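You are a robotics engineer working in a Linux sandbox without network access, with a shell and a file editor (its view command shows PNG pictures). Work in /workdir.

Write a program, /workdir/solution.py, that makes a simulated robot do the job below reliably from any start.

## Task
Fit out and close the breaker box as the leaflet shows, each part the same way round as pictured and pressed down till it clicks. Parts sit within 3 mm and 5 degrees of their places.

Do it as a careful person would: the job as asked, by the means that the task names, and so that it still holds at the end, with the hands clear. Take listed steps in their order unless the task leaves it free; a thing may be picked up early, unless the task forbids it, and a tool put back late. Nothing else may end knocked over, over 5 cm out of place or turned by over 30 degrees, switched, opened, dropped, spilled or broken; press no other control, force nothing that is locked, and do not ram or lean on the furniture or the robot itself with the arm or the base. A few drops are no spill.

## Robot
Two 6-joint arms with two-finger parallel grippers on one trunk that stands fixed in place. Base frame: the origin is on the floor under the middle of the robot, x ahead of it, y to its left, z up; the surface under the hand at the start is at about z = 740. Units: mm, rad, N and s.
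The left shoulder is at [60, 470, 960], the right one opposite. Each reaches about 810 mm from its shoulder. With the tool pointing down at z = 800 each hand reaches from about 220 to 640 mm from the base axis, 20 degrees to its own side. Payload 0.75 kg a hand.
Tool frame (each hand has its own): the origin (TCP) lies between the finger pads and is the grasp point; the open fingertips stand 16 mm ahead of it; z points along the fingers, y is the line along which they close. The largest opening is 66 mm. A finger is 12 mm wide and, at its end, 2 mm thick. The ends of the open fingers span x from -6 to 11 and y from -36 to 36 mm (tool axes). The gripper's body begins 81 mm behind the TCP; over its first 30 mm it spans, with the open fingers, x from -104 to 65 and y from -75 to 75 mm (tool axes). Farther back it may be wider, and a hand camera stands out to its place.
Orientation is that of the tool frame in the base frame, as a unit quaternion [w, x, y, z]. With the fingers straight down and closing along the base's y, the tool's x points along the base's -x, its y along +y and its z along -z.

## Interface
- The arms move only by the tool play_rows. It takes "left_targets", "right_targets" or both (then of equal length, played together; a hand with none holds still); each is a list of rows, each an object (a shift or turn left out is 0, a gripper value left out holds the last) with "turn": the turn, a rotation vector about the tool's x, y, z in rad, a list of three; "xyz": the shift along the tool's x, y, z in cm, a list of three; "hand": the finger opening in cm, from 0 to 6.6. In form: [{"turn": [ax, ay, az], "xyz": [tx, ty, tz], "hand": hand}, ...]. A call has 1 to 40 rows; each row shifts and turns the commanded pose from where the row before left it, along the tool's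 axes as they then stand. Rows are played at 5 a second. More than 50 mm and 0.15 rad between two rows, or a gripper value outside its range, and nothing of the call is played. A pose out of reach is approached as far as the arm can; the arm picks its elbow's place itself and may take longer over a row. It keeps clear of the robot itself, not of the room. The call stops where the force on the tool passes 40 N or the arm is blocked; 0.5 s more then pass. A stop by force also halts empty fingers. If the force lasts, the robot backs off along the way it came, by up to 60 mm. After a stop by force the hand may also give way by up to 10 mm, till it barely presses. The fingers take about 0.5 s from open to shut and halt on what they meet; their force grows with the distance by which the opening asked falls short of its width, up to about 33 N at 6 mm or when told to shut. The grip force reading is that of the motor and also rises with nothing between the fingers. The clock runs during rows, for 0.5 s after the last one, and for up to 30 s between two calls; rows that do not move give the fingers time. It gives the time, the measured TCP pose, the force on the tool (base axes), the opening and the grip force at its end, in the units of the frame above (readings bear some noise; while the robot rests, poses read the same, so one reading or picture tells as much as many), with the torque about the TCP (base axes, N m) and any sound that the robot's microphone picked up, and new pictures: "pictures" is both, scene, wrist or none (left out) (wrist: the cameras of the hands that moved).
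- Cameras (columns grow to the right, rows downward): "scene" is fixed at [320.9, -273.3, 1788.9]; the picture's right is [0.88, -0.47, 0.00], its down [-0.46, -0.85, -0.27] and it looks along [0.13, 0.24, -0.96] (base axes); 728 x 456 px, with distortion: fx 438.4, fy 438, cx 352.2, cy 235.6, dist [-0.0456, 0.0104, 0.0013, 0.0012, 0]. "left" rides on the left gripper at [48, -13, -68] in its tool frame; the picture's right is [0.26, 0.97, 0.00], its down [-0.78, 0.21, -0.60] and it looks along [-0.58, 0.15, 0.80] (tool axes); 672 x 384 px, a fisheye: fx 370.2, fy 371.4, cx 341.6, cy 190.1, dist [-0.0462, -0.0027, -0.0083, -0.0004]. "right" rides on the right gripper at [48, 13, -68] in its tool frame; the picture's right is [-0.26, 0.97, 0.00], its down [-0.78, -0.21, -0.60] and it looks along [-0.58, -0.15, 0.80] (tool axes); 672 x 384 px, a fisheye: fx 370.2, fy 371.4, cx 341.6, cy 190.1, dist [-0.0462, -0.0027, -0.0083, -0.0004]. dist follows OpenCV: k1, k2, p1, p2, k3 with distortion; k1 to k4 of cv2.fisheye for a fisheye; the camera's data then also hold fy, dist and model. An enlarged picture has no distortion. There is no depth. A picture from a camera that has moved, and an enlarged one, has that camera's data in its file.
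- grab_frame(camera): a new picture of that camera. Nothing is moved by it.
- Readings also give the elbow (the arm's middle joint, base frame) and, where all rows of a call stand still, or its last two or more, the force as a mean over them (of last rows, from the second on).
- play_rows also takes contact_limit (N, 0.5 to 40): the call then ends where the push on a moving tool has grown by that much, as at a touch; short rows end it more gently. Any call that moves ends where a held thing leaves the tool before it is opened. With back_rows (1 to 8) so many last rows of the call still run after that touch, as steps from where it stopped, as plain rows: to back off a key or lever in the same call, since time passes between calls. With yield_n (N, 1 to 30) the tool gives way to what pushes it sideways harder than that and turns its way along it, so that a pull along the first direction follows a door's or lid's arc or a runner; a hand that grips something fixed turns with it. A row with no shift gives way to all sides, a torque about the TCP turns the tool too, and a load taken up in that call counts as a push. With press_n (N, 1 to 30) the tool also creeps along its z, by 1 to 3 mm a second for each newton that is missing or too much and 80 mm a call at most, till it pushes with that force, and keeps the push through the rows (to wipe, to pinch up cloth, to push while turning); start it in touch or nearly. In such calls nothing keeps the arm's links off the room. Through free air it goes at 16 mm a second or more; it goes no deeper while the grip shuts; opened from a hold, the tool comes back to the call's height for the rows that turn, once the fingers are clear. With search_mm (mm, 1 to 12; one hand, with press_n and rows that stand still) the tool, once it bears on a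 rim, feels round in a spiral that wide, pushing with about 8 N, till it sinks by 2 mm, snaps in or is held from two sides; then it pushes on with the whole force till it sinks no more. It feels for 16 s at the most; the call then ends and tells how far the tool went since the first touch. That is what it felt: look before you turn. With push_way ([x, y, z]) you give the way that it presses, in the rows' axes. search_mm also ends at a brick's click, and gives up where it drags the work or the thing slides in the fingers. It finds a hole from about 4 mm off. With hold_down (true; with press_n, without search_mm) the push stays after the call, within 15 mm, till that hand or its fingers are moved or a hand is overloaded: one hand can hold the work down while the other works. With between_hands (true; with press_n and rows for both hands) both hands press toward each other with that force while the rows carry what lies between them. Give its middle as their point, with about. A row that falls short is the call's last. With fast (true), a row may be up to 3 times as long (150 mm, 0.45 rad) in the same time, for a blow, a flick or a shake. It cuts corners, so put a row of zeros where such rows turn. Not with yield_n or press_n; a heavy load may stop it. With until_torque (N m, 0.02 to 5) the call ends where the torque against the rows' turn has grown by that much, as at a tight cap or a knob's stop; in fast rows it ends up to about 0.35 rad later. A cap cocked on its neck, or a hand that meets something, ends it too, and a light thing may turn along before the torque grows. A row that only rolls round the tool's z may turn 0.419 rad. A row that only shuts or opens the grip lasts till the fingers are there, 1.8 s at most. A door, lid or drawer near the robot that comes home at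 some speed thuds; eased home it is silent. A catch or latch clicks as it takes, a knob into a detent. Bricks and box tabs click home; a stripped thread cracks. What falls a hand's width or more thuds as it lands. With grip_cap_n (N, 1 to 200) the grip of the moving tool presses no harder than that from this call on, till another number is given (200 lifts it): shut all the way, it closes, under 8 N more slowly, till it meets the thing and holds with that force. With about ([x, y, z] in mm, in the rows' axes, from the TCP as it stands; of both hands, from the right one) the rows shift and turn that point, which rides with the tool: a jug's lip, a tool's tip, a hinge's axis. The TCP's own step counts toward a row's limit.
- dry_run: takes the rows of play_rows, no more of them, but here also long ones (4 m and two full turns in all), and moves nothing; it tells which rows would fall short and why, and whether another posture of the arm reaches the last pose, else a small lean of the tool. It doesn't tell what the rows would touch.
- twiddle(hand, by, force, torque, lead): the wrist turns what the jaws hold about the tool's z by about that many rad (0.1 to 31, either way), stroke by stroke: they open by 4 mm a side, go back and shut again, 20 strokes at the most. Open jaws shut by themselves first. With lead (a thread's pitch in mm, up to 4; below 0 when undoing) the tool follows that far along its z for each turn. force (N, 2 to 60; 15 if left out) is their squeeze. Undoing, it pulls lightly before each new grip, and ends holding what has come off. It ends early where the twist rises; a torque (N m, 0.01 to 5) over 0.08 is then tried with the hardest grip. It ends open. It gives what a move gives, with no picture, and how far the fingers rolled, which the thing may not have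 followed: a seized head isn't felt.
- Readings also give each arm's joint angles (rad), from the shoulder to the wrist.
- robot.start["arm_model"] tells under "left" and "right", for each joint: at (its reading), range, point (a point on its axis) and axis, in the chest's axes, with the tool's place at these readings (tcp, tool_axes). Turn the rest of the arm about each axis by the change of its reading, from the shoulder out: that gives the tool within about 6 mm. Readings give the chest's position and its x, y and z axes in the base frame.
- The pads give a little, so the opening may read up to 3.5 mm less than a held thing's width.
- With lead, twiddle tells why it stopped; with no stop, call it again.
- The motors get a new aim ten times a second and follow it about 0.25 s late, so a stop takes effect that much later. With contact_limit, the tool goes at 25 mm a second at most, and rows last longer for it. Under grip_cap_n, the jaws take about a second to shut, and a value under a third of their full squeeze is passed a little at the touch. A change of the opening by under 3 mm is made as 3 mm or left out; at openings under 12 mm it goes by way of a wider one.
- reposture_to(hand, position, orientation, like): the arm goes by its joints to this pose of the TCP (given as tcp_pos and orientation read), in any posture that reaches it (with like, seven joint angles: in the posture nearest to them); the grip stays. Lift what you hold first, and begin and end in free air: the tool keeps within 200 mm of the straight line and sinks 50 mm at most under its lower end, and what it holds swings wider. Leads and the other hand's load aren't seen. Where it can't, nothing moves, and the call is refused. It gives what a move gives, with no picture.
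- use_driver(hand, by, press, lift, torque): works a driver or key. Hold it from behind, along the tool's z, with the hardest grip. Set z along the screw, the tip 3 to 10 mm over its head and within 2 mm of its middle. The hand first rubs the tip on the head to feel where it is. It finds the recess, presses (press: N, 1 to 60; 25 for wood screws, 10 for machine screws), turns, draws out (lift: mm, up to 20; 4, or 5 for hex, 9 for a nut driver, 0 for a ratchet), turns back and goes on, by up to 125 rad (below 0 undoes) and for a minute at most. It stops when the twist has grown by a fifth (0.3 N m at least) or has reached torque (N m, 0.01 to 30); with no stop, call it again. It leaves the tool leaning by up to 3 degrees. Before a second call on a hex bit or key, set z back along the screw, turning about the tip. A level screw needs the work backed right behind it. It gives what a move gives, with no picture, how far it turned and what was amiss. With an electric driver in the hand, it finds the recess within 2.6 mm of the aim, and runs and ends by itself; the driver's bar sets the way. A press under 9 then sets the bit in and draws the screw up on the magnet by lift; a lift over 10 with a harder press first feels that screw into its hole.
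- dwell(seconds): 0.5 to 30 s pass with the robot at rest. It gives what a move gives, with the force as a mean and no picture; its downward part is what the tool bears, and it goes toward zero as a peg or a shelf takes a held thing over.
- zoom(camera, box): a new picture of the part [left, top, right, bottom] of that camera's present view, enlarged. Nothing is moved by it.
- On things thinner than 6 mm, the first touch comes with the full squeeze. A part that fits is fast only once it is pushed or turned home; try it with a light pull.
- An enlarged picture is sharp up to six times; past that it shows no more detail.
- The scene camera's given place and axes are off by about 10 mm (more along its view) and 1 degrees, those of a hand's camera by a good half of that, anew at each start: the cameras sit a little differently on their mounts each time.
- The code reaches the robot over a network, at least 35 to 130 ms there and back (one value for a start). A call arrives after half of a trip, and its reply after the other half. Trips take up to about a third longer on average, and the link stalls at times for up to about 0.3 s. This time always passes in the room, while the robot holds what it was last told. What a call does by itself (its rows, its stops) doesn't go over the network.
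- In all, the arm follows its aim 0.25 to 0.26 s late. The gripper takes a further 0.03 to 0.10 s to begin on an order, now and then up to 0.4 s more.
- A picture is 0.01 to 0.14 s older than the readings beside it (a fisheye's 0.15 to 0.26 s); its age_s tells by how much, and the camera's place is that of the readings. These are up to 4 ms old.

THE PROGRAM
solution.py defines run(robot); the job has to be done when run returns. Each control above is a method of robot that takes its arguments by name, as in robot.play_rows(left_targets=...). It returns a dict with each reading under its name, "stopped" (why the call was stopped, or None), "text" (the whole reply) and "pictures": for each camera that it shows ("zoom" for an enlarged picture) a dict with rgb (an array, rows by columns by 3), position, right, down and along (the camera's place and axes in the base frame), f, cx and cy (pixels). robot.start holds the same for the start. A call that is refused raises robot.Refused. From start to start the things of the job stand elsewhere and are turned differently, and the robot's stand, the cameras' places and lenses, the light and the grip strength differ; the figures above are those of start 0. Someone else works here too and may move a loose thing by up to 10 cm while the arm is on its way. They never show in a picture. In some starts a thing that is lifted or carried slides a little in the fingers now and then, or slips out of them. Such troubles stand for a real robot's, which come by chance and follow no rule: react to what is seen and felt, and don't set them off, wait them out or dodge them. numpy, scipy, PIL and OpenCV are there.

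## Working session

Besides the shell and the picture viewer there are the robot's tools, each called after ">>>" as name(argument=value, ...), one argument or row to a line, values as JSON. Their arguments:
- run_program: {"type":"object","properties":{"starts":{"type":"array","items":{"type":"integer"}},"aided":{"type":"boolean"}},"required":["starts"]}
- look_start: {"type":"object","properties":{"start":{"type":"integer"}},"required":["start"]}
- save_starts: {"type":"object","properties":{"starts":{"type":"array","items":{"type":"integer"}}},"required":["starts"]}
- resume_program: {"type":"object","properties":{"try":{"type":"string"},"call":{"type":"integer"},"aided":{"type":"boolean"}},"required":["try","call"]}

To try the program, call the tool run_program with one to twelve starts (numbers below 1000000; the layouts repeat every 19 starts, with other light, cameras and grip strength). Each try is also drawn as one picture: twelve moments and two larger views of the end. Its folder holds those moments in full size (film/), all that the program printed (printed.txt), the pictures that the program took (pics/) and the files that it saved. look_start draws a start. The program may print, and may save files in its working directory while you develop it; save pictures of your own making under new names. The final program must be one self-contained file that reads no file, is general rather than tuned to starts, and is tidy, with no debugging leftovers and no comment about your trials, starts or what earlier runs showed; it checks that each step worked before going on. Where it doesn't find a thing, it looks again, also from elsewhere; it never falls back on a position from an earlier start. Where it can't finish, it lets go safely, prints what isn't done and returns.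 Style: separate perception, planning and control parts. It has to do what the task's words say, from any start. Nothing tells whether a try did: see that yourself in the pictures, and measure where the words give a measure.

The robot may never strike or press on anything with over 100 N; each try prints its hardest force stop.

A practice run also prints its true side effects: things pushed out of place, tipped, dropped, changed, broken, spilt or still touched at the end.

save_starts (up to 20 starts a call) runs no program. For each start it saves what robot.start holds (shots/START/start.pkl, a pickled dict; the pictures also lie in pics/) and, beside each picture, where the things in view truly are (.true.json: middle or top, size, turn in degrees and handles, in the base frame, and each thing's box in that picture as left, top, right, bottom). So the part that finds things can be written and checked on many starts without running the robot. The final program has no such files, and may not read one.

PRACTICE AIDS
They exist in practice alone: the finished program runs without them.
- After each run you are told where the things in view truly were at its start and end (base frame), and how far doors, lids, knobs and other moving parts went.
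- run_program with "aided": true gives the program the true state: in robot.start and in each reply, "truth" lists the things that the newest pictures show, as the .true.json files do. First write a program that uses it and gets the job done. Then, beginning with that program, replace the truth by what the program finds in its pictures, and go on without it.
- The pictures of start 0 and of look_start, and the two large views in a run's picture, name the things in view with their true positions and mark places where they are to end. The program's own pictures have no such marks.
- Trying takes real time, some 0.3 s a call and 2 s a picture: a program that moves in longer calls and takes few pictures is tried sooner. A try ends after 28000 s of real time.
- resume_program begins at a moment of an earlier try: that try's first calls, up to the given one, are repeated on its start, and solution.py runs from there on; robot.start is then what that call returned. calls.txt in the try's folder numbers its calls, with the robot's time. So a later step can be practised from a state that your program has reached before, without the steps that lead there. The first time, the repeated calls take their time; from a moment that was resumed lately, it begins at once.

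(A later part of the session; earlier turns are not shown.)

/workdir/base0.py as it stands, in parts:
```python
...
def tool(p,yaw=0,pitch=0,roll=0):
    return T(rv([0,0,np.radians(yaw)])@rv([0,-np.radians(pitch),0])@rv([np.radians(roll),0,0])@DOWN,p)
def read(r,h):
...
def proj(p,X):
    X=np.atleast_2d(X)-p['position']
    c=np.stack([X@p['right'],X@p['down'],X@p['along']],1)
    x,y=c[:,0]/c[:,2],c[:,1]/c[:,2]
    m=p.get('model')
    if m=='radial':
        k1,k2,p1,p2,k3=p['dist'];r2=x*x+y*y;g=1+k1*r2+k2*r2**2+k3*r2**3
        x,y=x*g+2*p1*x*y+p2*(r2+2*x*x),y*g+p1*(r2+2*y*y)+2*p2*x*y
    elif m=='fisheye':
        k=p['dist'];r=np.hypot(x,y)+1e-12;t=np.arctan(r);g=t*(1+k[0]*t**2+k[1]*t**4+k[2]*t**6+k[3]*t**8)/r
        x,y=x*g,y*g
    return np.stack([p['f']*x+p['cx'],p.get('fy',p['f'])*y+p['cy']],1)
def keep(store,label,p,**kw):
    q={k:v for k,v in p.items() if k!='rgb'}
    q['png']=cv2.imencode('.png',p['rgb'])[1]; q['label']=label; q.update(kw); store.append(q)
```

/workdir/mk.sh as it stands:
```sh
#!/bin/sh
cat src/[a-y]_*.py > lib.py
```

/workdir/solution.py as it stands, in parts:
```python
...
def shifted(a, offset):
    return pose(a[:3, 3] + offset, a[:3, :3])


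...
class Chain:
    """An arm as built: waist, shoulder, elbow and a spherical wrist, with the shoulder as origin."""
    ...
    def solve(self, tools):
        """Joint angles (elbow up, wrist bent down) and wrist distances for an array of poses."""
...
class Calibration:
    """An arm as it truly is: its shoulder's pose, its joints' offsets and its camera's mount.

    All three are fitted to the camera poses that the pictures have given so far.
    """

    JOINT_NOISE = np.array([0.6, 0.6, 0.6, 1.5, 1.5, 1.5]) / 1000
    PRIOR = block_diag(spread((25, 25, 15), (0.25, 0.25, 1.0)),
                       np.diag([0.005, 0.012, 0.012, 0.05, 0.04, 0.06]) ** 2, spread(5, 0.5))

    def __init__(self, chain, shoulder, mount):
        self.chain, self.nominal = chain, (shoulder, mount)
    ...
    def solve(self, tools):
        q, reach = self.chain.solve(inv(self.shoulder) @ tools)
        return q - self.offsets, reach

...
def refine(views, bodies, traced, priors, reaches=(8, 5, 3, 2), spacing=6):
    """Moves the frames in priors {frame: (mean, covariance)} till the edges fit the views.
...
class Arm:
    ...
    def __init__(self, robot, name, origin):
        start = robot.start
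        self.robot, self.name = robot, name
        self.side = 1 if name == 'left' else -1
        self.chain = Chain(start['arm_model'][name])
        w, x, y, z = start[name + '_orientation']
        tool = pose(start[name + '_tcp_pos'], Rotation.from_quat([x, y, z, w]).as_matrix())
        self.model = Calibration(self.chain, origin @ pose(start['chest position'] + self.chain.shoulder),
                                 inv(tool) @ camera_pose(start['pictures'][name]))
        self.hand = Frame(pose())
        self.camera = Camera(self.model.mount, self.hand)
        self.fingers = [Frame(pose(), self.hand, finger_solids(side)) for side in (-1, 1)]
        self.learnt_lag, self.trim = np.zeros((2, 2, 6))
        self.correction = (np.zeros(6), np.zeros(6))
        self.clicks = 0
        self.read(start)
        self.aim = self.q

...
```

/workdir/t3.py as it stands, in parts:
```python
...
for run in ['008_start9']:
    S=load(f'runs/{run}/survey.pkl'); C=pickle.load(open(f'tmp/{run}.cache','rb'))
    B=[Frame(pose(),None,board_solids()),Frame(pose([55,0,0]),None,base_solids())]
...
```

>>> resume_program(
  try="012_start6",
  call=245,
  aided=true,
)

```text
start 6: the program ran to its end; ended at 486 s after 79 calls; force stops 0; side effects: none; picture: runs/015_start6/film.png
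truly, at the start (base frame, mm): neutral bar middle [380.0, -135.0, 763.0], turned -90.0 degrees; earth bar middle [380.0, -230.0, 763.0], turned -90.0 degrees; cable entry middle [318.0, -115.0, 757.0], turned -90.0 degrees; cable entry middle [318.0, -180.0, 757.0], turned -90.0 degrees; red-lever main switch middle [515.0, 415.0, 783.0], turned -90.0 degrees; blue-lever safety switch middle [578.0, 324.0, 766.0], turned -8.0 degrees; orange-lever breaker middle [375.0, 350.0, 783.0], turned -90.0 degrees; black-lever breaker middle [375.0, 450.0, 783.0], turned -90.0 degrees; black-lever breaker middle [375.0, 300.0, 783.0], turned -90.0 degrees; green-lever breaker middle [375.0, 400.0, 783.0], turned -90.0 degrees; green-lever breaker middle [375.0, 250.0, 783.0], turned -90.0 degrees; comb busbar middle [328.0, 70.0, 763.0], turned -90.0 degrees; front cover middle [510.0, -210.0, 778.0], turned -90.0 degrees; blanking plate middle [318.0, -255.0, 754.0], turned -90.0 degrees; blanking plate middle [306.0, -337.0, 754.0], turned -123.0 degrees; breaker box board middle [440.0, 70.0, 748.0], turned -90.0 degrees
truly, at the end (base frame, mm): neutral bar middle [379.0, -136.0, 763.0], turned -90.0 degrees; earth bar middle [540.0, 22.0, 767.0], turned -90.0 degrees; cable entry middle [405.0, 10.0, 767.0], turned -91.0 degrees; cable entry middle [318.0, -181.0, 757.0], turned -90.0 degrees; red-lever main switch middle [483.0, 151.0, 792.0], turned -90.0 degrees; blue-lever safety switch middle [578.0, 323.0, 766.0], turned -8.0 degrees; orange-lever breaker middle [483.0, 83.0, 792.0], turned -90.0 degrees; black-lever breaker middle [375.0, 449.0, 783.0], turned -90.0 degrees; black-lever breaker middle [375.0, 299.0, 783.0], turned -90.0 degrees; green-lever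 breaker middle [375.0, 399.0, 783.0], turned -90.0 degrees; green-lever breaker middle [375.0, 249.0, 783.0], turned -90.0 degrees; comb busbar middle [329.0, 78.0, 763.0], turned -90.0 degrees; front cover middle [483.0, 70.0, 805.0], turned -90.0 degrees; blanking plate middle [318.0, -256.0, 754.0], turned -90.0 degrees; blanking plate middle [306.0, -338.0, 754.0], turned -123.0 degrees; brown carton left bottom flap middle [333.0, -825.0, 748.0], turned to 0.0 degrees (shut 90.0, open 0.0)
truly, parts that move: brown carton left bottom flap turns from 90 (shut) to 0 (open) degrees: 0 at the start, 0 to 0 on the way, 0 at the end; brown carton front bottom flap turns from 90 (shut) to 0 (open) degrees: 0 at the start, 0 to 0 on the way, 0 at the end; brown carton left wall turns from 90 (shut) to 0 (open) degrees: 2 at the start, 2 to 2 on the way, 2 at the end
```

```bash
cd /workdir; cat runs/015*/log.txt
```

```text
go right reach 454 [ 0.3  0.3  1.6  0.6  1.2 -1.5] miss [ 0.5 -0.7  0.8] lag [  3.9  -0.1 -22.    5.1  -0.4   2.6]
settle 1 True [ 0.4 -1.2  1.4] 0.5
look 252 pre sd 1.4 ag 0.37 [0.2 0.1 0.1] fit [0.8 0.5 0.  0.  0.  0. ] 0.36
  true 252 front cover [  69. -281.   30.] 0.0 0 mine [  70.8 -279.5   30. ] [0. 0. 0.]
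settle 2 True [-0.1 -0.4 -0.4] 0.3
grip cover 7.6 33.2 [-1.8  0.3 -0.5]
look 259 held sd 1.3 ag 0.29 [0.2 0.2 0.3] fit [ 0.8 -0.7  1.2 -0.  -0.2  0.2] 0.33
  true 259 front cover [  71. -281.   78.] 0.0 1 mine [  71.3 -282.3   78.9] [-0.7  0.2 -0. ]
[-0.6 -0.  -9.3] 7.6
  true 261 front cover [  71. -281.   78.] 0.0 1 mine [  72.1 -282.1   79.6] [-0.6  0.1 -0. ]
look 263  sd 1.3 ag 0.31 [-0.2  0.2 -0.1] fit [-0.2 -0.4  0.  -0.1  0.3 -0. ] 0.36
  true 263 front cover [  71. -281.   78.] 0.0 1 mine [  71.7 -282.3   79.4] [-0.7  0.4 -0. ]
go right reach 445 [ 0.3  0.3  1.7  0.6  1.1 -1.6] miss [-2.3 -1.3 -2.1] lag [  1.6 -26.7 -27.1   4.    5.4  -2. ]
go right reach 553 [ 0.9  0.7  1.   0.4  1.  -0.9] miss [ 1.  -0.8 -3.3] lag [  3.5  -8.5 -19.5   3.9  -3.7  -2.2]
settle 6 True [-0.5  0.6  0.2] 0.3
look 274 hover sd 1.2 ag 0.30 [-0.2  0.  -0.1] fit [-0.3 -0.1 -0.3 -0.   0.3  0.1] 0.39
  true 274 front cover [ 5.  0. 81.] 0.0 2 mine [ 5.7 -0.1 82.3] [-0.3  2.3  0.4]
settle 3 True [0.2 0.5 1.3] 0.2
look 279 hover sd 1.2 ag 0.31 [ 0.1 -0.1 -0.3] fit [-0.1 -0.  -0.1  0.   0.1  0. ] 0.35
  true 279 front cover [ 6. -1. 82.] 0.0 2 mine [ 6.7 -0.5 83.5] [-0.1  2.1  0.1]
settle 0 True [0.2 0.3 1. ] 0.1
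   280 z23 [-0.8  0.5 21.5] [-0.2  0.3  0.2] F [-12.4 -13.   -0.5] lag [ -5  -9 -21   5  -2  -9] 7.6
   281 z21 [-0.4  0.8 20.8] [-0.   0.  -0.1] F [11.9 14.2 -6.3] lag [  1 -42  -9   4  -1  -9] 7.6
   282 z19 [ 0.4 -0.8 16.9] [-0.3 -0.2  0.2] F [-1.6 -1.3  1.9] lag [ -5  -5 -13   4   3  -8] 7.6
   283 z17 [ 0.8  0.1 16.5] [-0.1  0.1  0.1] F [-12.7 -13.7  -0.7] lag [ -3  -7 -22   9  -2  -8] 7.6
   284 z15 [ 1.2 -0.  15.5] [ 0.   0.  -0.1] F [13.4 15.2 -6.1] lag [  5 -43  -5   4  -5  -6] 7.6
   285 z13 [ 0.3 -1.2 10.7] [-0.2  0.2 -0.1] F [2.2 1.7 2.6] lag [ 5 -7 -9  2 -5 -3] 7.6
   286 z11 [-1.8 -0.6  9.3] [-0.3  0.4 -0.3] F [10.9 12.5 -4.6] lag [  1 -42 -12   2  -4 -10] 7.6
   287 z9 [ 3.1 -0.  10.5] [ 0.  -0.6  0.2] F [-6.1 -6.9  1.9] lag [ -3  -2 -30   2   7  -6] 7.6
   288 z7 [ 1.1 -1.2  4.4] [-0.2  0.1  0.2] F [ 0.5 -1.6  1.8] lag [  6 -10  -5   7   1  -1] 7.6
   289 z5 [-0.1 -1.6  2.8] [-0.2  0.1 -0.1] F [13.9 17.5 -9. ] lag [  4 -42 -14   4  -1  -2] 7.6
   290 z3 [ 0.5 -1.4  2.1] [-0.1  0.1 -0.2] F [ -9.1 -13.2   1. ] lag [  4  -3 -33   4   2  -4] 7.6
   291 z1 [0.3 0.1 2.5] [-0.  -0.1 -0. ] F [-10.7 -14.2   3.1] lag [  2   0 -31   4   4  -1] 7.6
   292 z-1 [1.6 0.1 1.6] [ 0.1 -0.1 -0.1] F [ -9.  -13.    3.7] lag [  5  -1 -26   2   4 -16] 7.6
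   293 z-3 [ 1.2 -0.3  0.9] [-0.  -0.1 -0. ] F [-0.5 -3.2  7. ] lag [  6   1  -5   2 -10 -17] 7.6
   294 F2 [ 1.5 -0.3  1.7] [ 0.  -0.2  0. ] F [4.4 3.7 8.5] lag [ 4  4 -8  0  4 -6] 7.6
   295 F4 [ 0.8 -0.4  1. ] [ 0.1 -0.   0. ] F [6.5 7.3 8.3] lag [ 4  5 -4 -6 10 -1] 7.6
   296 F7 [ 0.2 -0.   0.9] [0.1 0.  0.1] F [ 4.6  5.4 10.1] lag [  4  13   0 -11  17  10] 7.6
   297 F10 [-0.9 -0.3  0.4] [0.  0.2 0.3] F [ 4.8  5.5 12.6] lag [ 3 19  6 -9 16 15] 7.6
   298 F14 [-1.5 -0.8 -0.1] [0.  0.1 0.4] F [ 6.1  7.7 17.6] lag [  3  29   8 -15  16  22] 7.6
   299 F18 [-1.4 -0.8 -0.6] [-0.2  0.5  0.6] F [-5.  -6.  16.6] lag [  4  34   4 -12  19  28] 7.6
   300 F22 [-2.7 -1.2 -1.6] [-0.3  0.5  0.6] F [ 9.9 11.7 24.8] lag [  3  43  27 -18  17  26] 7.8
   301 F26 [-3.5 -0.4 -0.6] [-0.   0.6  0.6] F [12.9 15.1 30. ] lag [  3  54  32 -28  21  34] 8.0
look 303 down sd 1.2 ag 0.24 [-1.1  0.  -0.1] fit [ 0.5 -1.4  1.7  0.5  0.1 -0.5] 0.41
  true 303 front cover [ 4. -2. 59.] 0.0 1 mine [ 3.9 -2.8 58.5] [0.3 2.9 0.3]
look 308 left sd 1.2 ag 0.31 [-0.9  0.1 -0. ] fit [ 2.6 -0.3 -0.8 -0.8 -0.  -0.3] 0.34
  true 308 front cover [ 7. -1. 58.] 0.0 2 mine [ 5.6 -1.2 58.7] [-0.5  2.8  0.1]
saved 309 445.8 {'play_rows': array([56. , 92.8]), 'zoom': array([8. , 6.2])} 2.963764761
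go right reach 554 [ 1.4  0.9  1.  -1.1  1.3  1.8] miss [-2.9  1.4 -0.5] lag [  0.1  -2.7 -18.5 -13.4   6.3   6.3]
   313 10 [-0.5  7.   4.2] [0.6 0.1 0.9] F [ -6.9 -16.1   8.3] lag [-22   7 -25   1  -3  -7] 0.0
  true 314 breaker box base [ 6. -1. 22.] 0.0 2 mine [ 5.2 -0.8 22.5] [-0.2  2.2  0.2]
   315 30 [12.1 11.2 -1. ] [0.5 0.2 1.7] F [ -8.1 -16.4   6.9] lag [-35   0 -25  -5  -1 -12] 0.0
  true 316 breaker box base [20.  0. 22.] 0.0 2 mine [ 5.2 -0.8 22.5] [-0.2  2.2  0.2]
   317 45 [19.3 16.2 -1.8] [0.5 0.5 2.4] F [-10.1 -13.2   7.4] lag [-48   1 -25  -4   0  -8] 0.0
  true 318 breaker box base [26.  0. 21.] 0.0 2 mine [ 5.2 -0.8 22.5] [-0.2  2.2  0.2]
   319 52 [34.8 11.8 -2.6] [0.3 0.2 1.9] F [ -8.3 -16.6   6.5] lag [-34  -2 -23  -6   5  -5] 0.0
  true 320 breaker box board [ 0. -1.  0.] 0.0 0 mine [ 5.2 -0.8 22.5] [-0.2  2.2  0.2]
go right reach 558 [ 1.4  0.9  1.  -1.1  1.3  1.7] miss [-2.  -0.7 -3.8] lag [ -0.1 -37.6  -4.2   0.6   1.3  -5.4]
```

```bash
cd /workdir
cat > tmp/exp.py <<'E'
def run(robot):
    st=robot.start; b=np.array([t for t in st['truth'] if 'board' in t['name']][0]['centre']); S=[]
    for h,sd in(('left',1),('right',-1)):
        T=tool([200,700*sd,1000],yaw=50*sd) if st['pictures']['scene']['position'][1]*sd<700 else tool([100,220*sd,1000],yaw=-80*sd)
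        ch=Chain(st['arm_model'][h]); x,y,z,w=Rotation.from_matrix(T[:3,:3]).as_quat(); q=ch.solve(shifted(T,-ch.shoulder-st['chest position']))[0]
        r=robot.reposture_to(hand=h,position=list(T[:3,3]),orientation=[w,x,y,z],like=list(np.insert(q,2,0)))
    g=robot.grab_frame(camera='scene'); sc=g['pictures']['scene']
    start={k:v for k,v in st.items() if k!='pictures'}; start['pictures']={k:{a:c for a,c in p.items() if a!='rgb'} for k,p in st['pictures'].items()}
    keep(S,'scene',sc,truth=g['truth'],start=start,parked={k:v for k,v in r.items() if k!='pictures'})
    px=proj(sc,b+np.array([(x,y,0) for x in range(-210,250,10) for y in range(-480,450,10)]))
    for i,j in np.unique((px//[112,68]).astype(int),axis=0):
        u,v=int(np.clip(i*112-4,0,728-120)),int(np.clip(j*68-4,0,456-75))
        if 0<=i<=6 and 0<=j<=6: keep(S,'tile',robot.zoom(camera='scene',box=[u,v,u+120,v+75])['pictures']['zoom'],box=[u,v,u+120,v+75])
    S[0]['truth']=robot.grab_frame(camera='scene')['truth']
    pickle.dump(S,open('survey.pkl','wb'))
E
./mk.sh; cat src/a_* src/c_* base0.py tmp/exp.py | sed 's/^def T(/def TT(/; s/return T(/return TT(/' > solution.py
```

```text
(no output)
```

>>> run_program(
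  starts=[19,20,21,23,24,27,28,30,31,32,35,36],
  aided=true,
)

```text
start 19: the program ran to its end; ended at 8 s after 22 calls; force stops 0; side effects: none; picture: runs/016_start19/film.png
truly, at the start (base frame, mm): neutral bar middle [430.0, -235.0, 763.0], turned -90.0 degrees; earth bar middle [430.0, -330.0, 763.0], turned -90.0 degrees; cable entry middle [353.0, -189.0, 755.0], turned -87.0 degrees; cable entry middle [368.0, -280.0, 757.0], turned -90.0 degrees; red-lever main switch middle [662.0, 293.0, 764.0], turned 0.0 degrees; blue-lever safety switch middle [642.0, 190.0, 766.0], turned 5.0 degrees; orange-lever breaker middle [425.0, 250.0, 783.0], turned -90.0 degrees; black-lever breaker middle [425.0, 350.0, 783.0], turned -90.0 degrees; black-lever breaker middle [425.0, 200.0, 783.0], turned -90.0 degrees; green-lever breaker middle [425.0, 300.0, 783.0], turned -90.0 degrees; green-lever breaker middle [425.0, 150.0, 783.0], turned -90.0 degrees; comb busbar middle [389.0, -89.0, 755.0], turned 6.0 degrees; front cover middle [560.0, -310.0, 778.0], turned -90.0 degrees; blanking plate middle [434.0, -187.0, 754.0], turned 91.0 degrees; blanking plate middle [368.0, -405.0, 754.0], turned -90.0 degrees; breaker box board middle [490.0, -30.0, 748.0], turned -90.0 degrees
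truly, at the end (base frame, mm): neutral bar middle [430.0, -235.0, 763.0], turned -90.0 degrees; earth bar middle [430.0, -330.0, 763.0], turned -90.0 degrees; cable entry middle [353.0, -189.0, 755.0], turned -87.0 degrees; cable entry middle [368.0, -280.0, 757.0], turned -90.0 degrees; red-lever main switch middle [662.0, 293.0, 764.0], turned 0.0 degrees; blue-lever safety switch middle [642.0, 190.0, 766.0], turned 5.0 degrees; orange-lever breaker middle [425.0, 250.0, 783.0], turned -90.0 degrees; black-lever breaker middle [425.0, 350.0, 783.0], turned -90.0 degrees; black-lever breaker middle [425.0, 200.0, 783.0], turned -90.0 degrees; green-lever breaker middle [425.0, 300.0, 783.0], turned -90.0 degrees; green-lever breaker middle [425.0, 150.0, 783.0], turned -90.0 degrees; comb busbar middle [389.0, -89.0, 755.0], turned 6.0 degrees; front cover middle [560.0, -310.0, 778.0], turned -90.0 degrees; blanking plate middle [434.0, -187.0, 754.0], turned 91.0 degrees; blanking plate middle [368.0, -405.0, 754.0], turned -90.0 degrees; brown carton left bottom flap middle [383.0, -925.0, 748.0], turned to 0.0 degrees (shut 90.0, open 0.0)
truly, parts that move: brown carton left bottom flap turns from 90 (shut) to 0 (open) degrees: 0 at the start, 0 to 0 on the way, 0 at the end

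start 20: the program ran to its end; ended at 8 s after 25 calls; force stops 0; side effects: none; picture: runs/016_start20/film.png
truly, at the start (base frame, mm): neutral bar middle [480.0, -185.0, 763.0], turned -90.0 degrees; earth bar middle [480.0, -280.0, 763.0], turned -90.0 degrees; cable entry middle [418.0, -165.0, 757.0], turned -90.0 degrees; cable entry middle [375.0, -41.0, 753.0], turned -163.0 degrees; red-lever main switch middle [615.0, 365.0, 783.0], turned -90.0 degrees; blue-lever safety switch middle [667.0, 286.0, 766.0], turned 29.0 degrees; orange-lever breaker middle [475.0, 300.0, 783.0], turned -90.0 degrees; black-lever breaker middle [475.0, 400.0, 783.0], turned -90.0 degrees; black-lever breaker middle [475.0, 250.0, 783.0], turned -90.0 degrees; green-lever breaker middle [475.0, 350.0, 783.0], turned -90.0 degrees; green-lever breaker middle [475.0, 200.0, 783.0], turned -90.0 degrees; comb busbar middle [428.0, 20.0, 763.0], turned -90.0 degrees; front cover middle [610.0, -260.0, 778.0], turned -90.0 degrees; blanking plate middle [367.0, -291.0, 746.0], turned 173.0 degrees; blanking plate middle [401.0, -365.0, 754.0], turned 41.0 degrees; breaker box board middle [540.0, 20.0, 748.0], turned -90.0 degrees
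truly, at the end (base frame, mm): neutral bar middle [480.0, -185.0, 763.0], turned -90.0 degrees; earth bar middle [480.0, -280.0, 763.0], turned -90.0 degrees; cable entry middle [418.0, -165.0, 757.0], turned -90.0 degrees; cable entry middle [375.0, -41.0, 753.0], turned -163.0 degrees; red-lever main switch middle [615.0, 365.0, 783.0], turned -90.0 degrees; blue-lever safety switch middle [667.0, 286.0, 766.0], turned 29.0 degrees; orange-lever breaker middle [475.0, 300.0, 783.0], turned -90.0 degrees; black-lever breaker middle [475.0, 400.0, 783.0], turned -90.0 degrees; black-lever breaker middle [475.0, 250.0, 783.0], turned -90.0 degrees; green-lever breaker middle [475.0, 350.0, 783.0], turned -90.0 degrees; green-lever breaker middle [475.0, 200.0, 783.0], turned -90.0 degrees; comb busbar middle [428.0, 20.0, 763.0], turned -90.0 degrees; front cover middle [610.0, -260.0, 778.0], turned -90.0 degrees; blanking plate middle [367.0, -291.0, 746.0], turned 173.0 degrees; blanking plate middle [401.0, -365.0, 754.0], turned 41.0 degrees; brown carton left bottom flap middle [433.0, -875.0, 748.0], turned to 0.0 degrees (shut 90.0, open 0.0)
truly, parts that move: brown carton left bottom flap turns from 90 (shut) to 0 (open) degrees: 0 at the start, 0 to 0 on the way, 0 at the end

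start 21: the program ran to its end; ended at 9 s after 20 calls; force stops 0; side effects: none; picture: runs/016_start21/film.png
truly, at the start (base frame, mm): neutral bar middle [331.0, -188.0, 754.0], turned -26.0 degrees; earth bar middle [380.0, -330.0, 763.0], turned -90.0 degrees; cable entry middle [343.0, -301.0, 755.0], turned 138.0 degrees; cable entry middle [286.0, -302.0, 755.0], turned 13.0 degrees; red-lever main switch middle [515.0, 315.0, 783.0], turned -90.0 degrees; blue-lever safety switch middle [612.0, 195.0, 764.0], turned 0.0 degrees; orange-lever breaker middle [375.0, 250.0, 783.0], turned -90.0 degrees; black-lever breaker middle [375.0, 350.0, 783.0], turned -90.0 degrees; black-lever breaker middle [375.0, 200.0, 783.0], turned -90.0 degrees; green-lever breaker middle [375.0, 300.0, 783.0], turned -90.0 degrees; green-lever breaker middle [375.0, 150.0, 783.0], turned -90.0 degrees; comb busbar middle [329.0, -30.0, 763.0], turned -90.0 degrees; front cover middle [510.0, -310.0, 778.0], turned -90.0 degrees; blanking plate middle [318.0, -355.0, 754.0], turned -90.0 degrees; blanking plate middle [349.0, -422.0, 754.0], turned -172.0 degrees; breaker box board middle [440.0, -30.0, 748.0], turned -90.0 degrees
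truly, at the end (base frame, mm): neutral bar middle [331.0, -188.0, 754.0], turned -26.0 degrees; earth bar middle [380.0, -330.0, 763.0], turned -90.0 degrees; cable entry middle [343.0, -301.0, 755.0], turned 138.0 degrees; cable entry middle [286.0, -302.0, 755.0], turned 13.0 degrees; red-lever main switch middle [515.0, 315.0, 783.0], turned -90.0 degrees; blue-lever safety switch middle [612.0, 195.0, 764.0], turned 0.0 degrees; orange-lever breaker middle [375.0, 250.0, 783.0], turned -90.0 degrees; black-lever breaker middle [375.0, 350.0, 783.0], turned -90.0 degrees; black-lever breaker middle [375.0, 200.0, 783.0], turned -90.0 degrees; green-lever breaker middle [375.0, 300.0, 783.0], turned -90.0 degrees; green-lever breaker middle [375.0, 150.0, 783.0], turned -90.0 degrees; comb busbar middle [329.0, -30.0, 763.0], turned -90.0 degrees; front cover middle [510.0, -310.0, 778.0], turned -90.0 degrees; blanking plate middle [318.0, -355.0, 754.0], turned -90.0 degrees; blanking plate middle [349.0, -422.0, 754.0], turned -172.0 degrees; brown carton left bottom flap middle [333.0, -925.0, 748.0], turned to 0.0 degrees (shut 90.0, open 0.0)
truly, parts that move: brown carton left bottom flap turns from 90 (shut) to 0 (open) degrees: 0 at the start, 0 to 0 on the way, 0 at the end

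start 23: the program ran to its end; ended at 8 s after 22 calls; force stops 0; side effects: none; picture: runs/016_start23/film.png
truly, at the start (base frame, mm): neutral bar middle [380.0, -135.0, 763.0], turned -90.0 degrees; earth bar middle [380.0, -230.0, 763.0], turned -90.0 degrees; cable entry middle [318.0, -115.0, 757.0], turned -90.0 degrees; cable entry middle [318.0, -180.0, 757.0], turned -90.0 degrees; red-lever main switch middle [589.0, 411.0, 766.0], turned -14.0 degrees; blue-lever safety switch middle [580.0, 299.0, 766.0], turned 47.0 degrees; orange-lever breaker middle [375.0, 350.0, 783.0], turned -90.0 degrees; black-lever breaker middle [375.0, 450.0, 783.0], turned -90.0 degrees; black-lever breaker middle [375.0, 300.0, 783.0], turned -90.0 degrees; green-lever breaker middle [375.0, 400.0, 783.0], turned -90.0 degrees; green-lever breaker middle [375.0, 250.0, 783.0], turned -90.0 degrees; comb busbar middle [328.0, 70.0, 763.0], turned -90.0 degrees; front cover middle [567.0, -268.0, 776.0], turned -95.0 degrees; blanking plate middle [318.0, -255.0, 754.0], turned -90.0 degrees; blanking plate middle [289.0, -330.0, 754.0], turned -15.0 degrees; breaker box board middle [440.0, 70.0, 748.0], turned -90.0 degrees
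truly, at the end (base frame, mm): neutral bar middle [380.0, -135.0, 763.0], turned -90.0 degrees; earth bar middle [380.0, -230.0, 763.0], turned -90.0 degrees; cable entry middle [318.0, -115.0, 757.0], turned -90.0 degrees; cable entry middle [318.0, -180.0, 757.0], turned -90.0 degrees; red-lever main switch middle [589.0, 411.0, 766.0], turned -14.0 degrees; blue-lever safety switch middle [580.0, 299.0, 766.0], turned 47.0 degrees; orange-lever breaker middle [375.0, 350.0, 783.0], turned -90.0 degrees; black-lever breaker middle [375.0, 450.0, 783.0], turned -90.0 degrees; black-lever breaker middle [375.0, 300.0, 783.0], turned -90.0 degrees; green-lever breaker middle [375.0, 400.0, 783.0], turned -90.0 degrees; green-lever breaker middle [375.0, 250.0, 783.0], turned -90.0 degrees; comb busbar middle [328.0, 70.0, 763.0], turned -90.0 degrees; front cover middle [567.0, -268.0, 776.0], turned -95.0 degrees; blanking plate middle [318.0, -255.0, 754.0], turned -90.0 degrees; blanking plate middle [289.0, -330.0, 754.0], turned -15.0 degrees; brown carton left bottom flap middle [333.0, -825.0, 748.0], turned to 0.0 degrees (shut 90.0, open 0.0)
truly, parts that move: brown carton left bottom flap turns from 90 (shut) to 0 (open) degrees: 0 at the start, 0 to 0 on the way, 0 at the end

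start 24: the program ran to its end; ended at 8 s after 23 calls; force stops 0; side effects: none; picture: runs/016_start24/film.png
truly, at the start (base frame, mm): neutral bar middle [480.0, -185.0, 763.0], turned -90.0 degrees; earth bar middle [491.0, -258.0, 754.0], turned -167.0 degrees; cable entry middle [418.0, -165.0, 757.0], turned -90.0 degrees; cable entry middle [368.0, -145.0, 752.0], turned 56.0 degrees; red-lever main switch middle [615.0, 365.0, 783.0], turned -90.0 degrees; blue-lever safety switch middle [712.0, 250.0, 764.0], turned 5.0 degrees; orange-lever breaker middle [475.0, 300.0, 783.0], turned -90.0 degrees; black-lever breaker middle [475.0, 400.0, 783.0], turned -90.0 degrees; black-lever breaker middle [475.0, 250.0, 783.0], turned -90.0 degrees; green-lever breaker middle [475.0, 350.0, 783.0], turned -90.0 degrees; green-lever breaker middle [475.0, 200.0, 783.0], turned -90.0 degrees; comb busbar middle [428.0, 20.0, 763.0], turned -90.0 degrees; front cover middle [610.0, -260.0, 778.0], turned -90.0 degrees; blanking plate middle [418.0, -305.0, 754.0], turned -90.0 degrees; blanking plate middle [369.0, -374.0, 751.0], turned 58.0 degrees; breaker box board middle [540.0, 20.0, 748.0], turned -90.0 degrees
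truly, at the end (base frame, mm): neutral bar middle [480.0, -185.0, 763.0], turned -90.0 degrees; earth bar middle [491.0, -258.0, 754.0], turned -167.0 degrees; cable entry middle [418.0, -165.0, 757.0], turned -90.0 degrees; cable entry middle [368.0, -145.0, 752.0], turned 56.0 degrees; red-lever main switch middle [615.0, 365.0, 783.0], turned -90.0 degrees; blue-lever safety switch middle [712.0, 250.0, 764.0], turned 5.0 degrees; orange-lever breaker middle [475.0, 300.0, 783.0], turned -90.0 degrees; black-lever breaker middle [475.0, 400.0, 783.0], turned -90.0 degrees; black-lever breaker middle [475.0, 250.0, 783.0], turned -90.0 degrees; green-lever breaker middle [475.0, 350.0, 783.0], turned -90.0 degrees; green-lever breaker middle [475.0, 200.0, 783.0], turned -90.0 degrees; comb busbar middle [428.0, 20.0, 763.0], turned -90.0 degrees; front cover middle [610.0, -260.0, 778.0], turned -90.0 degrees; blanking plate middle [418.0, -305.0, 754.0], turned -90.0 degrees; blanking plate middle [369.0, -374.0, 751.0], turned 58.0 degrees; brown carton left bottom flap middle [433.0, -875.0, 748.0], turned to 0.0 degrees (shut 90.0, open 0.0)
truly, parts that move: brown carton left bottom flap turns from 90 (shut) to 0 (open) degrees: 0 at the start, 0 to 0 on the way, 0 at the end

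start 27: the program ran to its end; ended at 8 s after 22 calls; force stops 0; side effects: none; picture: runs/016_start27/film.png
truly, at the start (base frame, mm): neutral bar middle [480.0, -135.0, 763.0], turned -90.0 degrees; earth bar middle [480.0, -230.0, 763.0], turned -90.0 degrees; cable entry middle [393.0, -86.0, 755.0], turned 0.0 degrees; cable entry middle [364.0, -27.0, 750.0], turned -66.0 degrees; red-lever main switch middle [686.0, 355.0, 766.0], turned -38.0 degrees; blue-lever safety switch middle [709.0, 270.0, 764.0], turned 0.0 degrees; orange-lever breaker middle [475.0, 350.0, 783.0], turned -90.0 degrees; black-lever breaker middle [475.0, 450.0, 783.0], turned -90.0 degrees; black-lever breaker middle [475.0, 300.0, 783.0], turned -90.0 degrees; green-lever breaker middle [475.0, 400.0, 783.0], turned -90.0 degrees; green-lever breaker middle [475.0, 250.0, 783.0], turned -90.0 degrees; comb busbar middle [428.0, 70.0, 763.0], turned -90.0 degrees; front cover middle [610.0, -210.0, 778.0], turned -90.0 degrees; blanking plate middle [418.0, -255.0, 754.0], turned -90.0 degrees; blanking plate middle [400.0, -361.0, 749.0], turned 91.0 degrees; breaker box board middle [540.0, 70.0, 748.0], turned -90.0 degrees
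truly, at the end (base frame, mm): neutral bar middle [480.0, -135.0, 763.0], turned -90.0 degrees; earth bar middle [480.0, -230.0, 763.0], turned -90.0 degrees; cable entry middle [393.0, -86.0, 755.0], turned 0.0 degrees; cable entry middle [364.0, -27.0, 750.0], turned -66.0 degrees; red-lever main switch middle [686.0, 355.0, 766.0], turned -38.0 degrees; blue-lever safety switch middle [709.0, 270.0, 764.0], turned 0.0 degrees; orange-lever breaker middle [475.0, 350.0, 783.0], turned -90.0 degrees; black-lever breaker middle [475.0, 450.0, 783.0], turned -90.0 degrees; black-lever breaker middle [475.0, 300.0, 783.0], turned -90.0 degrees; green-lever breaker middle [475.0, 400.0, 783.0], turned -90.0 degrees; green-lever breaker middle [475.0, 250.0, 783.0], turned -90.0 degrees; comb busbar middle [428.0, 70.0, 763.0], turned -90.0 degrees; front cover middle [610.0, -210.0, 778.0], turned -90.0 degrees; blanking plate middle [418.0, -255.0, 754.0], turned -90.0 degrees; blanking plate middle [400.0, -361.0, 749.0], turned 91.0 degrees; brown carton left bottom flap middle [433.0, -825.0, 748.0], turned to 0.0 degrees (shut 90.0, open 0.0)
truly, parts that move: brown carton left bottom flap turns from 90 (shut) to 0 (open) degrees: 0 at the start, 0 to 0 on the way, 0 at the end

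start 28: the program ran to its end; ended at 7 s after 23 calls; force stops 0; side effects: none; picture: runs/016_start28/film.png
truly, at the start (base frame, mm): neutral bar middle [466.0, -137.0, 754.0], turned -16.0 degrees; earth bar middle [480.0, -280.0, 763.0], turned -90.0 degrees; cable entry middle [367.0, -78.0, 747.0], turned 84.0 degrees; cable entry middle [410.0, -253.0, 755.0], turned 151.0 degrees; red-lever main switch middle [689.0, 369.0, 766.0], turned -9.0 degrees; blue-lever safety switch middle [683.0, 236.0, 766.0], turned -12.0 degrees; orange-lever breaker middle [475.0, 300.0, 783.0], turned -90.0 degrees; black-lever breaker middle [475.0, 400.0, 783.0], turned -90.0 degrees; black-lever breaker middle [475.0, 250.0, 783.0], turned -90.0 degrees; green-lever breaker middle [475.0, 350.0, 783.0], turned -90.0 degrees; green-lever breaker middle [475.0, 200.0, 783.0], turned -90.0 degrees; comb busbar middle [428.0, 20.0, 763.0], turned -90.0 degrees; front cover middle [668.0, -272.0, 778.0], turned -95.0 degrees; blanking plate middle [418.0, -305.0, 754.0], turned -90.0 degrees; blanking plate middle [407.0, -401.0, 751.0], turned -147.0 degrees; breaker box board middle [540.0, 20.0, 748.0], turned -90.0 degrees
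truly, at the end (base frame, mm): neutral bar middle [466.0, -137.0, 754.0], turned -16.0 degrees; earth bar middle [480.0, -280.0, 763.0], turned -90.0 degrees; cable entry middle [367.0, -78.0, 747.0], turned 84.0 degrees; cable entry middle [410.0, -253.0, 755.0], turned 151.0 degrees; red-lever main switch middle [689.0, 369.0, 766.0], turned -9.0 degrees; blue-lever safety switch middle [683.0, 236.0, 766.0], turned -12.0 degrees; orange-lever breaker middle [475.0, 300.0, 783.0], turned -90.0 degrees; black-lever breaker middle [475.0, 400.0, 783.0], turned -90.0 degrees; black-lever breaker middle [475.0, 250.0, 783.0], turned -90.0 degrees; green-lever breaker middle [475.0, 350.0, 783.0], turned -90.0 degrees; green-lever breaker middle [475.0, 200.0, 783.0], turned -90.0 degrees; comb busbar middle [428.0, 20.0, 763.0], turned -90.0 degrees; front cover middle [668.0, -272.0, 778.0], turned -95.0 degrees; blanking plate middle [418.0, -305.0, 754.0], turned -90.0 degrees; blanking plate middle [407.0, -401.0, 751.0], turned -147.0 degrees; brown carton left bottom flap middle [433.0, -875.0, 748.0], turned to 0.0 degrees (shut 90.0, open 0.0)
truly, parts that move: brown carton left bottom flap turns from 90 (shut) to 0 (open) degrees: 0 at the start, 0 to 0 on the way, 0 at the end

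start 30: the program ran to its end; ended at 9 s after 20 calls; force stops 0; side effects: none; picture: runs/016_start30/film.png
truly, at the start (base frame, mm): neutral bar middle [480.0, -185.0, 763.0], turned -90.0 degrees; earth bar middle [472.0, -238.0, 754.0], turned -177.0 degrees; cable entry middle [401.0, -36.0, 755.0], turned -86.0 degrees; cable entry middle [409.0, -153.0, 755.0], turned 166.0 degrees; red-lever main switch middle [615.0, 365.0, 783.0], turned -90.0 degrees; blue-lever safety switch middle [701.0, 363.0, 766.0], turned -6.0 degrees; orange-lever breaker middle [475.0, 300.0, 783.0], turned -90.0 degrees; black-lever breaker middle [475.0, 400.0, 783.0], turned -90.0 degrees; black-lever breaker middle [475.0, 250.0, 783.0], turned -90.0 degrees; green-lever breaker middle [475.0, 350.0, 783.0], turned -90.0 degrees; green-lever breaker middle [475.0, 200.0, 783.0], turned -90.0 degrees; comb busbar middle [428.0, 20.0, 763.0], turned -90.0 degrees; front cover middle [610.0, -260.0, 778.0], turned -90.0 degrees; blanking plate middle [418.0, -305.0, 754.0], turned -90.0 degrees; blanking plate middle [440.0, -372.0, 754.0], turned -9.0 degrees; breaker box board middle [540.0, 20.0, 748.0], turned -90.0 degrees
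truly, at the end (base frame, mm): neutral bar middle [480.0, -185.0, 763.0], turned -90.0 degrees; earth bar middle [472.0, -238.0, 754.0], turned -177.0 degrees; cable entry middle [401.0, -36.0, 755.0], turned -86.0 degrees; cable entry middle [409.0, -153.0, 755.0], turned 166.0 degrees; red-lever main switch middle [615.0, 365.0, 783.0], turned -90.0 degrees; blue-lever safety switch middle [701.0, 363.0, 766.0], turned -6.0 degrees; orange-lever breaker middle [475.0, 300.0, 783.0], turned -90.0 degrees; black-lever breaker middle [475.0, 400.0, 783.0], turned -90.0 degrees; black-lever breaker middle [475.0, 250.0, 783.0], turned -90.0 degrees; green-lever breaker middle [475.0, 350.0, 783.0], turned -90.0 degrees; green-lever breaker middle [475.0, 200.0, 783.0], turned -90.0 degrees; comb busbar middle [428.0, 20.0, 763.0], turned -90.0 degrees; front cover middle [610.0, -260.0, 778.0], turned -90.0 degrees; blanking plate middle [418.0, -305.0, 754.0], turned -90.0 degrees; blanking plate middle [440.0, -372.0, 754.0], turned -9.0 degrees; brown carton left bottom flap middle [433.0, -875.0, 748.0], turned to 0.0 degrees (shut 90.0, open 0.0)
truly, parts that move: brown carton left bottom flap turns from 90 (shut) to 0 (open) degrees: 0 at the start, 0 to 0 on the way, 0 at the end

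start 31: the program ran to its end; ended at 8 s after 19 calls; force stops 0; side effects: none; picture: runs/016_start31/film.png
truly, at the start (base frame, mm): neutral bar middle [480.0, -235.0, 763.0], turned -90.0 degrees; earth bar middle [480.0, -330.0, 763.0], turned -90.0 degrees; cable entry middle [475.0, -77.0, 755.0], turned -164.0 degrees; cable entry middle [366.0, -152.0, 747.0], turned 88.0 degrees; red-lever main switch middle [698.0, 287.0, 766.0], turned 0.0 degrees; blue-lever safety switch middle [701.0, 197.0, 766.0], turned 0.0 degrees; orange-lever breaker middle [475.0, 250.0, 783.0], turned -90.0 degrees; black-lever breaker middle [475.0, 350.0, 783.0], turned -90.0 degrees; black-lever breaker middle [475.0, 200.0, 783.0], turned -90.0 degrees; green-lever breaker middle [475.0, 300.0, 783.0], turned -90.0 degrees; green-lever breaker middle [475.0, 150.0, 783.0], turned -90.0 degrees; comb busbar middle [428.0, -30.0, 763.0], turned -90.0 degrees; front cover middle [610.0, -310.0, 778.0], turned -90.0 degrees; blanking plate middle [418.0, -355.0, 754.0], turned -90.0 degrees; blanking plate middle [395.0, -453.0, 751.0], turned -6.0 degrees; breaker box board middle [540.0, -30.0, 748.0], turned -90.0 degrees
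truly, at the end (base frame, mm): neutral bar middle [480.0, -235.0, 763.0], turned -90.0 degrees; earth bar middle [480.0, -330.0, 763.0], turned -90.0 degrees; cable entry middle [475.0, -77.0, 755.0], turned -164.0 degrees; cable entry middle [366.0, -152.0, 747.0], turned 88.0 degrees; red-lever main switch middle [698.0, 287.0, 766.0], turned 0.0 degrees; blue-lever safety switch middle [701.0, 197.0, 766.0], turned 0.0 degrees; orange-lever breaker middle [475.0, 250.0, 783.0], turned -90.0 degrees; black-lever breaker middle [475.0, 350.0, 783.0], turned -90.0 degrees; black-lever breaker middle [475.0, 200.0, 783.0], turned -90.0 degrees; green-lever breaker middle [475.0, 300.0, 783.0], turned -90.0 degrees; green-lever breaker middle [475.0, 150.0, 783.0], turned -90.0 degrees; comb busbar middle [428.0, -30.0, 763.0], turned -90.0 degrees; front cover middle [610.0, -310.0, 778.0], turned -90.0 degrees; blanking plate middle [418.0, -355.0, 754.0], turned -90.0 degrees; blanking plate middle [395.0, -453.0, 751.0], turned -6.0 degrees; brown carton left bottom flap middle [433.0, -925.0, 748.0], turned to 0.0 degrees (shut 90.0, open 0.0)
truly, parts that move: brown carton left bottom flap turns from 90 (shut) to 0 (open) degrees: 0 at the start, 0 to 0 on the way, 0 at the end

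start 32: the program ran to its end; ended at 8 s after 24 calls; force stops 0; side effects: none; picture: runs/016_start32/film.png
truly, at the start (base frame, mm): neutral bar middle [430.0, -135.0, 763.0], turned -90.0 degrees; earth bar middle [427.0, -201.0, 754.0], turned -173.0 degrees; cable entry middle [368.0, -115.0, 757.0], turned -90.0 degrees; cable entry middle [310.0, -255.0, 747.0], turned 110.0 degrees; red-lever main switch middle [663.0, 376.0, 764.0], turned 0.0 degrees; blue-lever safety switch middle [676.0, 190.0, 762.0], turned 6.0 degrees; orange-lever breaker middle [425.0, 350.0, 783.0], turned -90.0 degrees; black-lever breaker middle [425.0, 450.0, 783.0], turned -90.0 degrees; black-lever breaker middle [425.0, 300.0, 783.0], turned -90.0 degrees; green-lever breaker middle [425.0, 400.0, 783.0], turned -90.0 degrees; green-lever breaker middle [425.0, 250.0, 783.0], turned -90.0 degrees; comb busbar middle [322.0, -129.0, 747.0], turned -89.0 degrees; front cover middle [560.0, -210.0, 778.0], turned -90.0 degrees; blanking plate middle [368.0, -255.0, 754.0], turned -90.0 degrees; blanking plate middle [368.0, -305.0, 754.0], turned -90.0 degrees; breaker box board middle [490.0, 70.0, 748.0], turned -90.0 degrees
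truly, at the end (base frame, mm): neutral bar middle [430.0, -135.0, 763.0], turned -90.0 degrees; earth bar middle [427.0, -201.0, 754.0], turned -173.0 degrees; cable entry middle [368.0, -115.0, 757.0], turned -90.0 degrees; cable entry middle [310.0, -255.0, 747.0], turned 110.0 degrees; red-lever main switch middle [663.0, 376.0, 764.0], turned 0.0 degrees; blue-lever safety switch middle [676.0, 190.0, 762.0], turned 6.0 degrees; orange-lever breaker middle [425.0, 350.0, 783.0], turned -90.0 degrees; black-lever breaker middle [425.0, 450.0, 783.0], turned -90.0 degrees; black-lever breaker middle [425.0, 300.0, 783.0], turned -90.0 degrees; green-lever breaker middle [425.0, 400.0, 783.0], turned -90.0 degrees; green-lever breaker middle [425.0, 250.0, 783.0], turned -90.0 degrees; comb busbar middle [322.0, -129.0, 747.0], turned -89.0 degrees; front cover middle [560.0, -210.0, 778.0], turned -90.0 degrees; blanking plate middle [368.0, -255.0, 754.0], turned -90.0 degrees; blanking plate middle [368.0, -305.0, 754.0], turned -90.0 degrees; brown carton left bottom flap middle [383.0, -825.0, 748.0], turned to 0.0 degrees (shut 90.0, open 0.0)
truly, parts that move: brown carton left bottom flap turns from 90 (shut) to 0 (open) degrees: 0 at the start, 0 to 0 on the way, 0 at the end

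start 35: the program crashed; ended at 0 s after 0 calls; force stops 0; side effects: none; picture: runs/016_start35/film.png
truly, at the start (base frame, mm): neutral bar middle [530.0, -135.0, 763.0], turned -90.0 degrees; earth bar middle [530.0, -230.0, 763.0], turned -90.0 degrees; cable entry middle [438.0, -98.0, 755.0], turned -36.0 degrees; cable entry middle [468.0, -180.0, 757.0], turned -90.0 degrees; red-lever main switch middle [738.0, 381.0, 766.0], turned -4.0 degrees; blue-lever safety switch middle [738.0, 293.0, 766.0], turned 12.0 degrees; orange-lever breaker middle [525.0, 350.0, 783.0], turned -90.0 degrees; black-lever breaker middle [525.0, 450.0, 783.0], turned -90.0 degrees; black-lever breaker middle [525.0, 300.0, 783.0], turned -90.0 degrees; green-lever breaker middle [525.0, 400.0, 783.0], turned -90.0 degrees; green-lever breaker middle [525.0, 250.0, 783.0], turned -90.0 degrees; comb busbar middle [478.0, 70.0, 763.0], turned -90.0 degrees; front cover middle [660.0, -210.0, 778.0], turned -90.0 degrees; blanking plate middle [468.0, -255.0, 754.0], turned -90.0 degrees; blanking plate middle [488.0, -343.0, 753.0], turned -65.0 degrees; laundry tub middle [600.0, 655.0, 775.0], turned 180.0 degrees
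truly, at the end (base frame, mm): neutral bar middle [530.0, -135.0, 763.0], turned -90.0 degrees; earth bar middle [530.0, -230.0, 763.0], turned -90.0 degrees; cable entry middle [438.0, -98.0, 755.0], turned -36.0 degrees; cable entry middle [468.0, -180.0, 757.0], turned -90.0 degrees; red-lever main switch middle [738.0, 381.0, 766.0], turned -4.0 degrees; blue-lever safety switch middle [738.0, 293.0, 766.0], turned 12.0 degrees; orange-lever breaker middle [525.0, 350.0, 783.0], turned -90.0 degrees; black-lever breaker middle [525.0, 450.0, 783.0], turned -90.0 degrees; black-lever breaker middle [525.0, 300.0, 783.0], turned -90.0 degrees; green-lever breaker middle [525.0, 400.0, 783.0], turned -90.0 degrees; green-lever breaker middle [525.0, 250.0, 783.0], turned -90.0 degrees; comb busbar middle [478.0, 70.0, 763.0], turned -90.0 degrees; front cover middle [660.0, -210.0, 778.0], turned -90.0 degrees; blanking plate middle [468.0, -255.0, 754.0], turned -90.0 degrees; blanking plate middle [488.0, -343.0, 753.0], turned -65.0 degrees; laundry tub middle [600.0, 655.0, 775.0], turned 180.0 degrees
Traceback (most recent call last):
  File "solution.py", line 269, in run
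    st=robot.start; b=np.array([t for t in st['truth'] if 'board' in t['name']][0]['centre']); S=[]
                               ~~~~~~~~~~~~~~~~~~~~~~~~~~~~~~~~~~~~~~~~~~~~~~~~^^^
IndexError: list index out of range

start 36: the program ran to its end; ended at 7 s after 22 calls; force stops 0; side effects: none; picture: runs/016_start36/film.png
truly, at the start (base frame, mm): neutral bar middle [369.0, -163.0, 750.0], turned -83.0 degrees; earth bar middle [480.0, -230.0, 763.0], turned -90.0 degrees; cable entry middle [365.0, -98.0, 751.0], turned -164.0 degrees; cable entry middle [418.0, -180.0, 757.0], turned -90.0 degrees; red-lever main switch middle [669.0, 374.0, 766.0], turned 50.0 degrees; blue-lever safety switch middle [722.0, 274.0, 763.0], turned 0.0 degrees; orange-lever breaker middle [475.0, 350.0, 783.0], turned -90.0 degrees; black-lever breaker middle [475.0, 450.0, 783.0], turned -90.0 degrees; black-lever breaker middle [475.0, 300.0, 783.0], turned -90.0 degrees; green-lever breaker middle [475.0, 400.0, 783.0], turned -90.0 degrees; green-lever breaker middle [475.0, 250.0, 783.0], turned -90.0 degrees; comb busbar middle [428.0, 70.0, 763.0], turned -90.0 degrees; front cover middle [610.0, -210.0, 778.0], turned -90.0 degrees; blanking plate middle [418.0, -255.0, 754.0], turned -90.0 degrees; blanking plate middle [424.0, -349.0, 750.0], turned 85.0 degrees; breaker box board middle [540.0, 70.0, 748.0], turned -90.0 degrees
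truly, at the end (base frame, mm): neutral bar middle [369.0, -163.0, 750.0], turned -83.0 degrees; earth bar middle [480.0, -230.0, 763.0], turned -90.0 degrees; cable entry middle [365.0, -98.0, 751.0], turned -164.0 degrees; cable entry middle [418.0, -180.0, 757.0], turned -90.0 degrees; red-lever main switch middle [669.0, 374.0, 766.0], turned 50.0 degrees; blue-lever safety switch middle [722.0, 274.0, 763.0], turned 0.0 degrees; orange-lever breaker middle [475.0, 350.0, 783.0], turned -90.0 degrees; black-lever breaker middle [475.0, 450.0, 783.0], turned -90.0 degrees; black-lever breaker middle [475.0, 300.0, 783.0], turned -90.0 degrees; green-lever breaker middle [475.0, 400.0, 783.0], turned -90.0 degrees; green-lever breaker middle [475.0, 250.0, 783.0], turned -90.0 degrees; comb busbar middle [428.0, 70.0, 763.0], turned -90.0 degrees; front cover middle [610.0, -210.0, 778.0], turned -90.0 degrees; blanking plate middle [418.0, -255.0, 754.0], turned -90.0 degrees; blanking plate middle [424.0, -349.0, 750.0], turned 85.0 degrees; brown carton left bottom flap middle [433.0, -825.0, 748.0], turned to 0.0 degrees (shut 90.0, open 0.0)
truly, parts that move: brown carton left bottom flap turns from 90 (shut) to 0 (open) degrees: 0 at the start, 0 to 0 on the way, 0 at the end
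```

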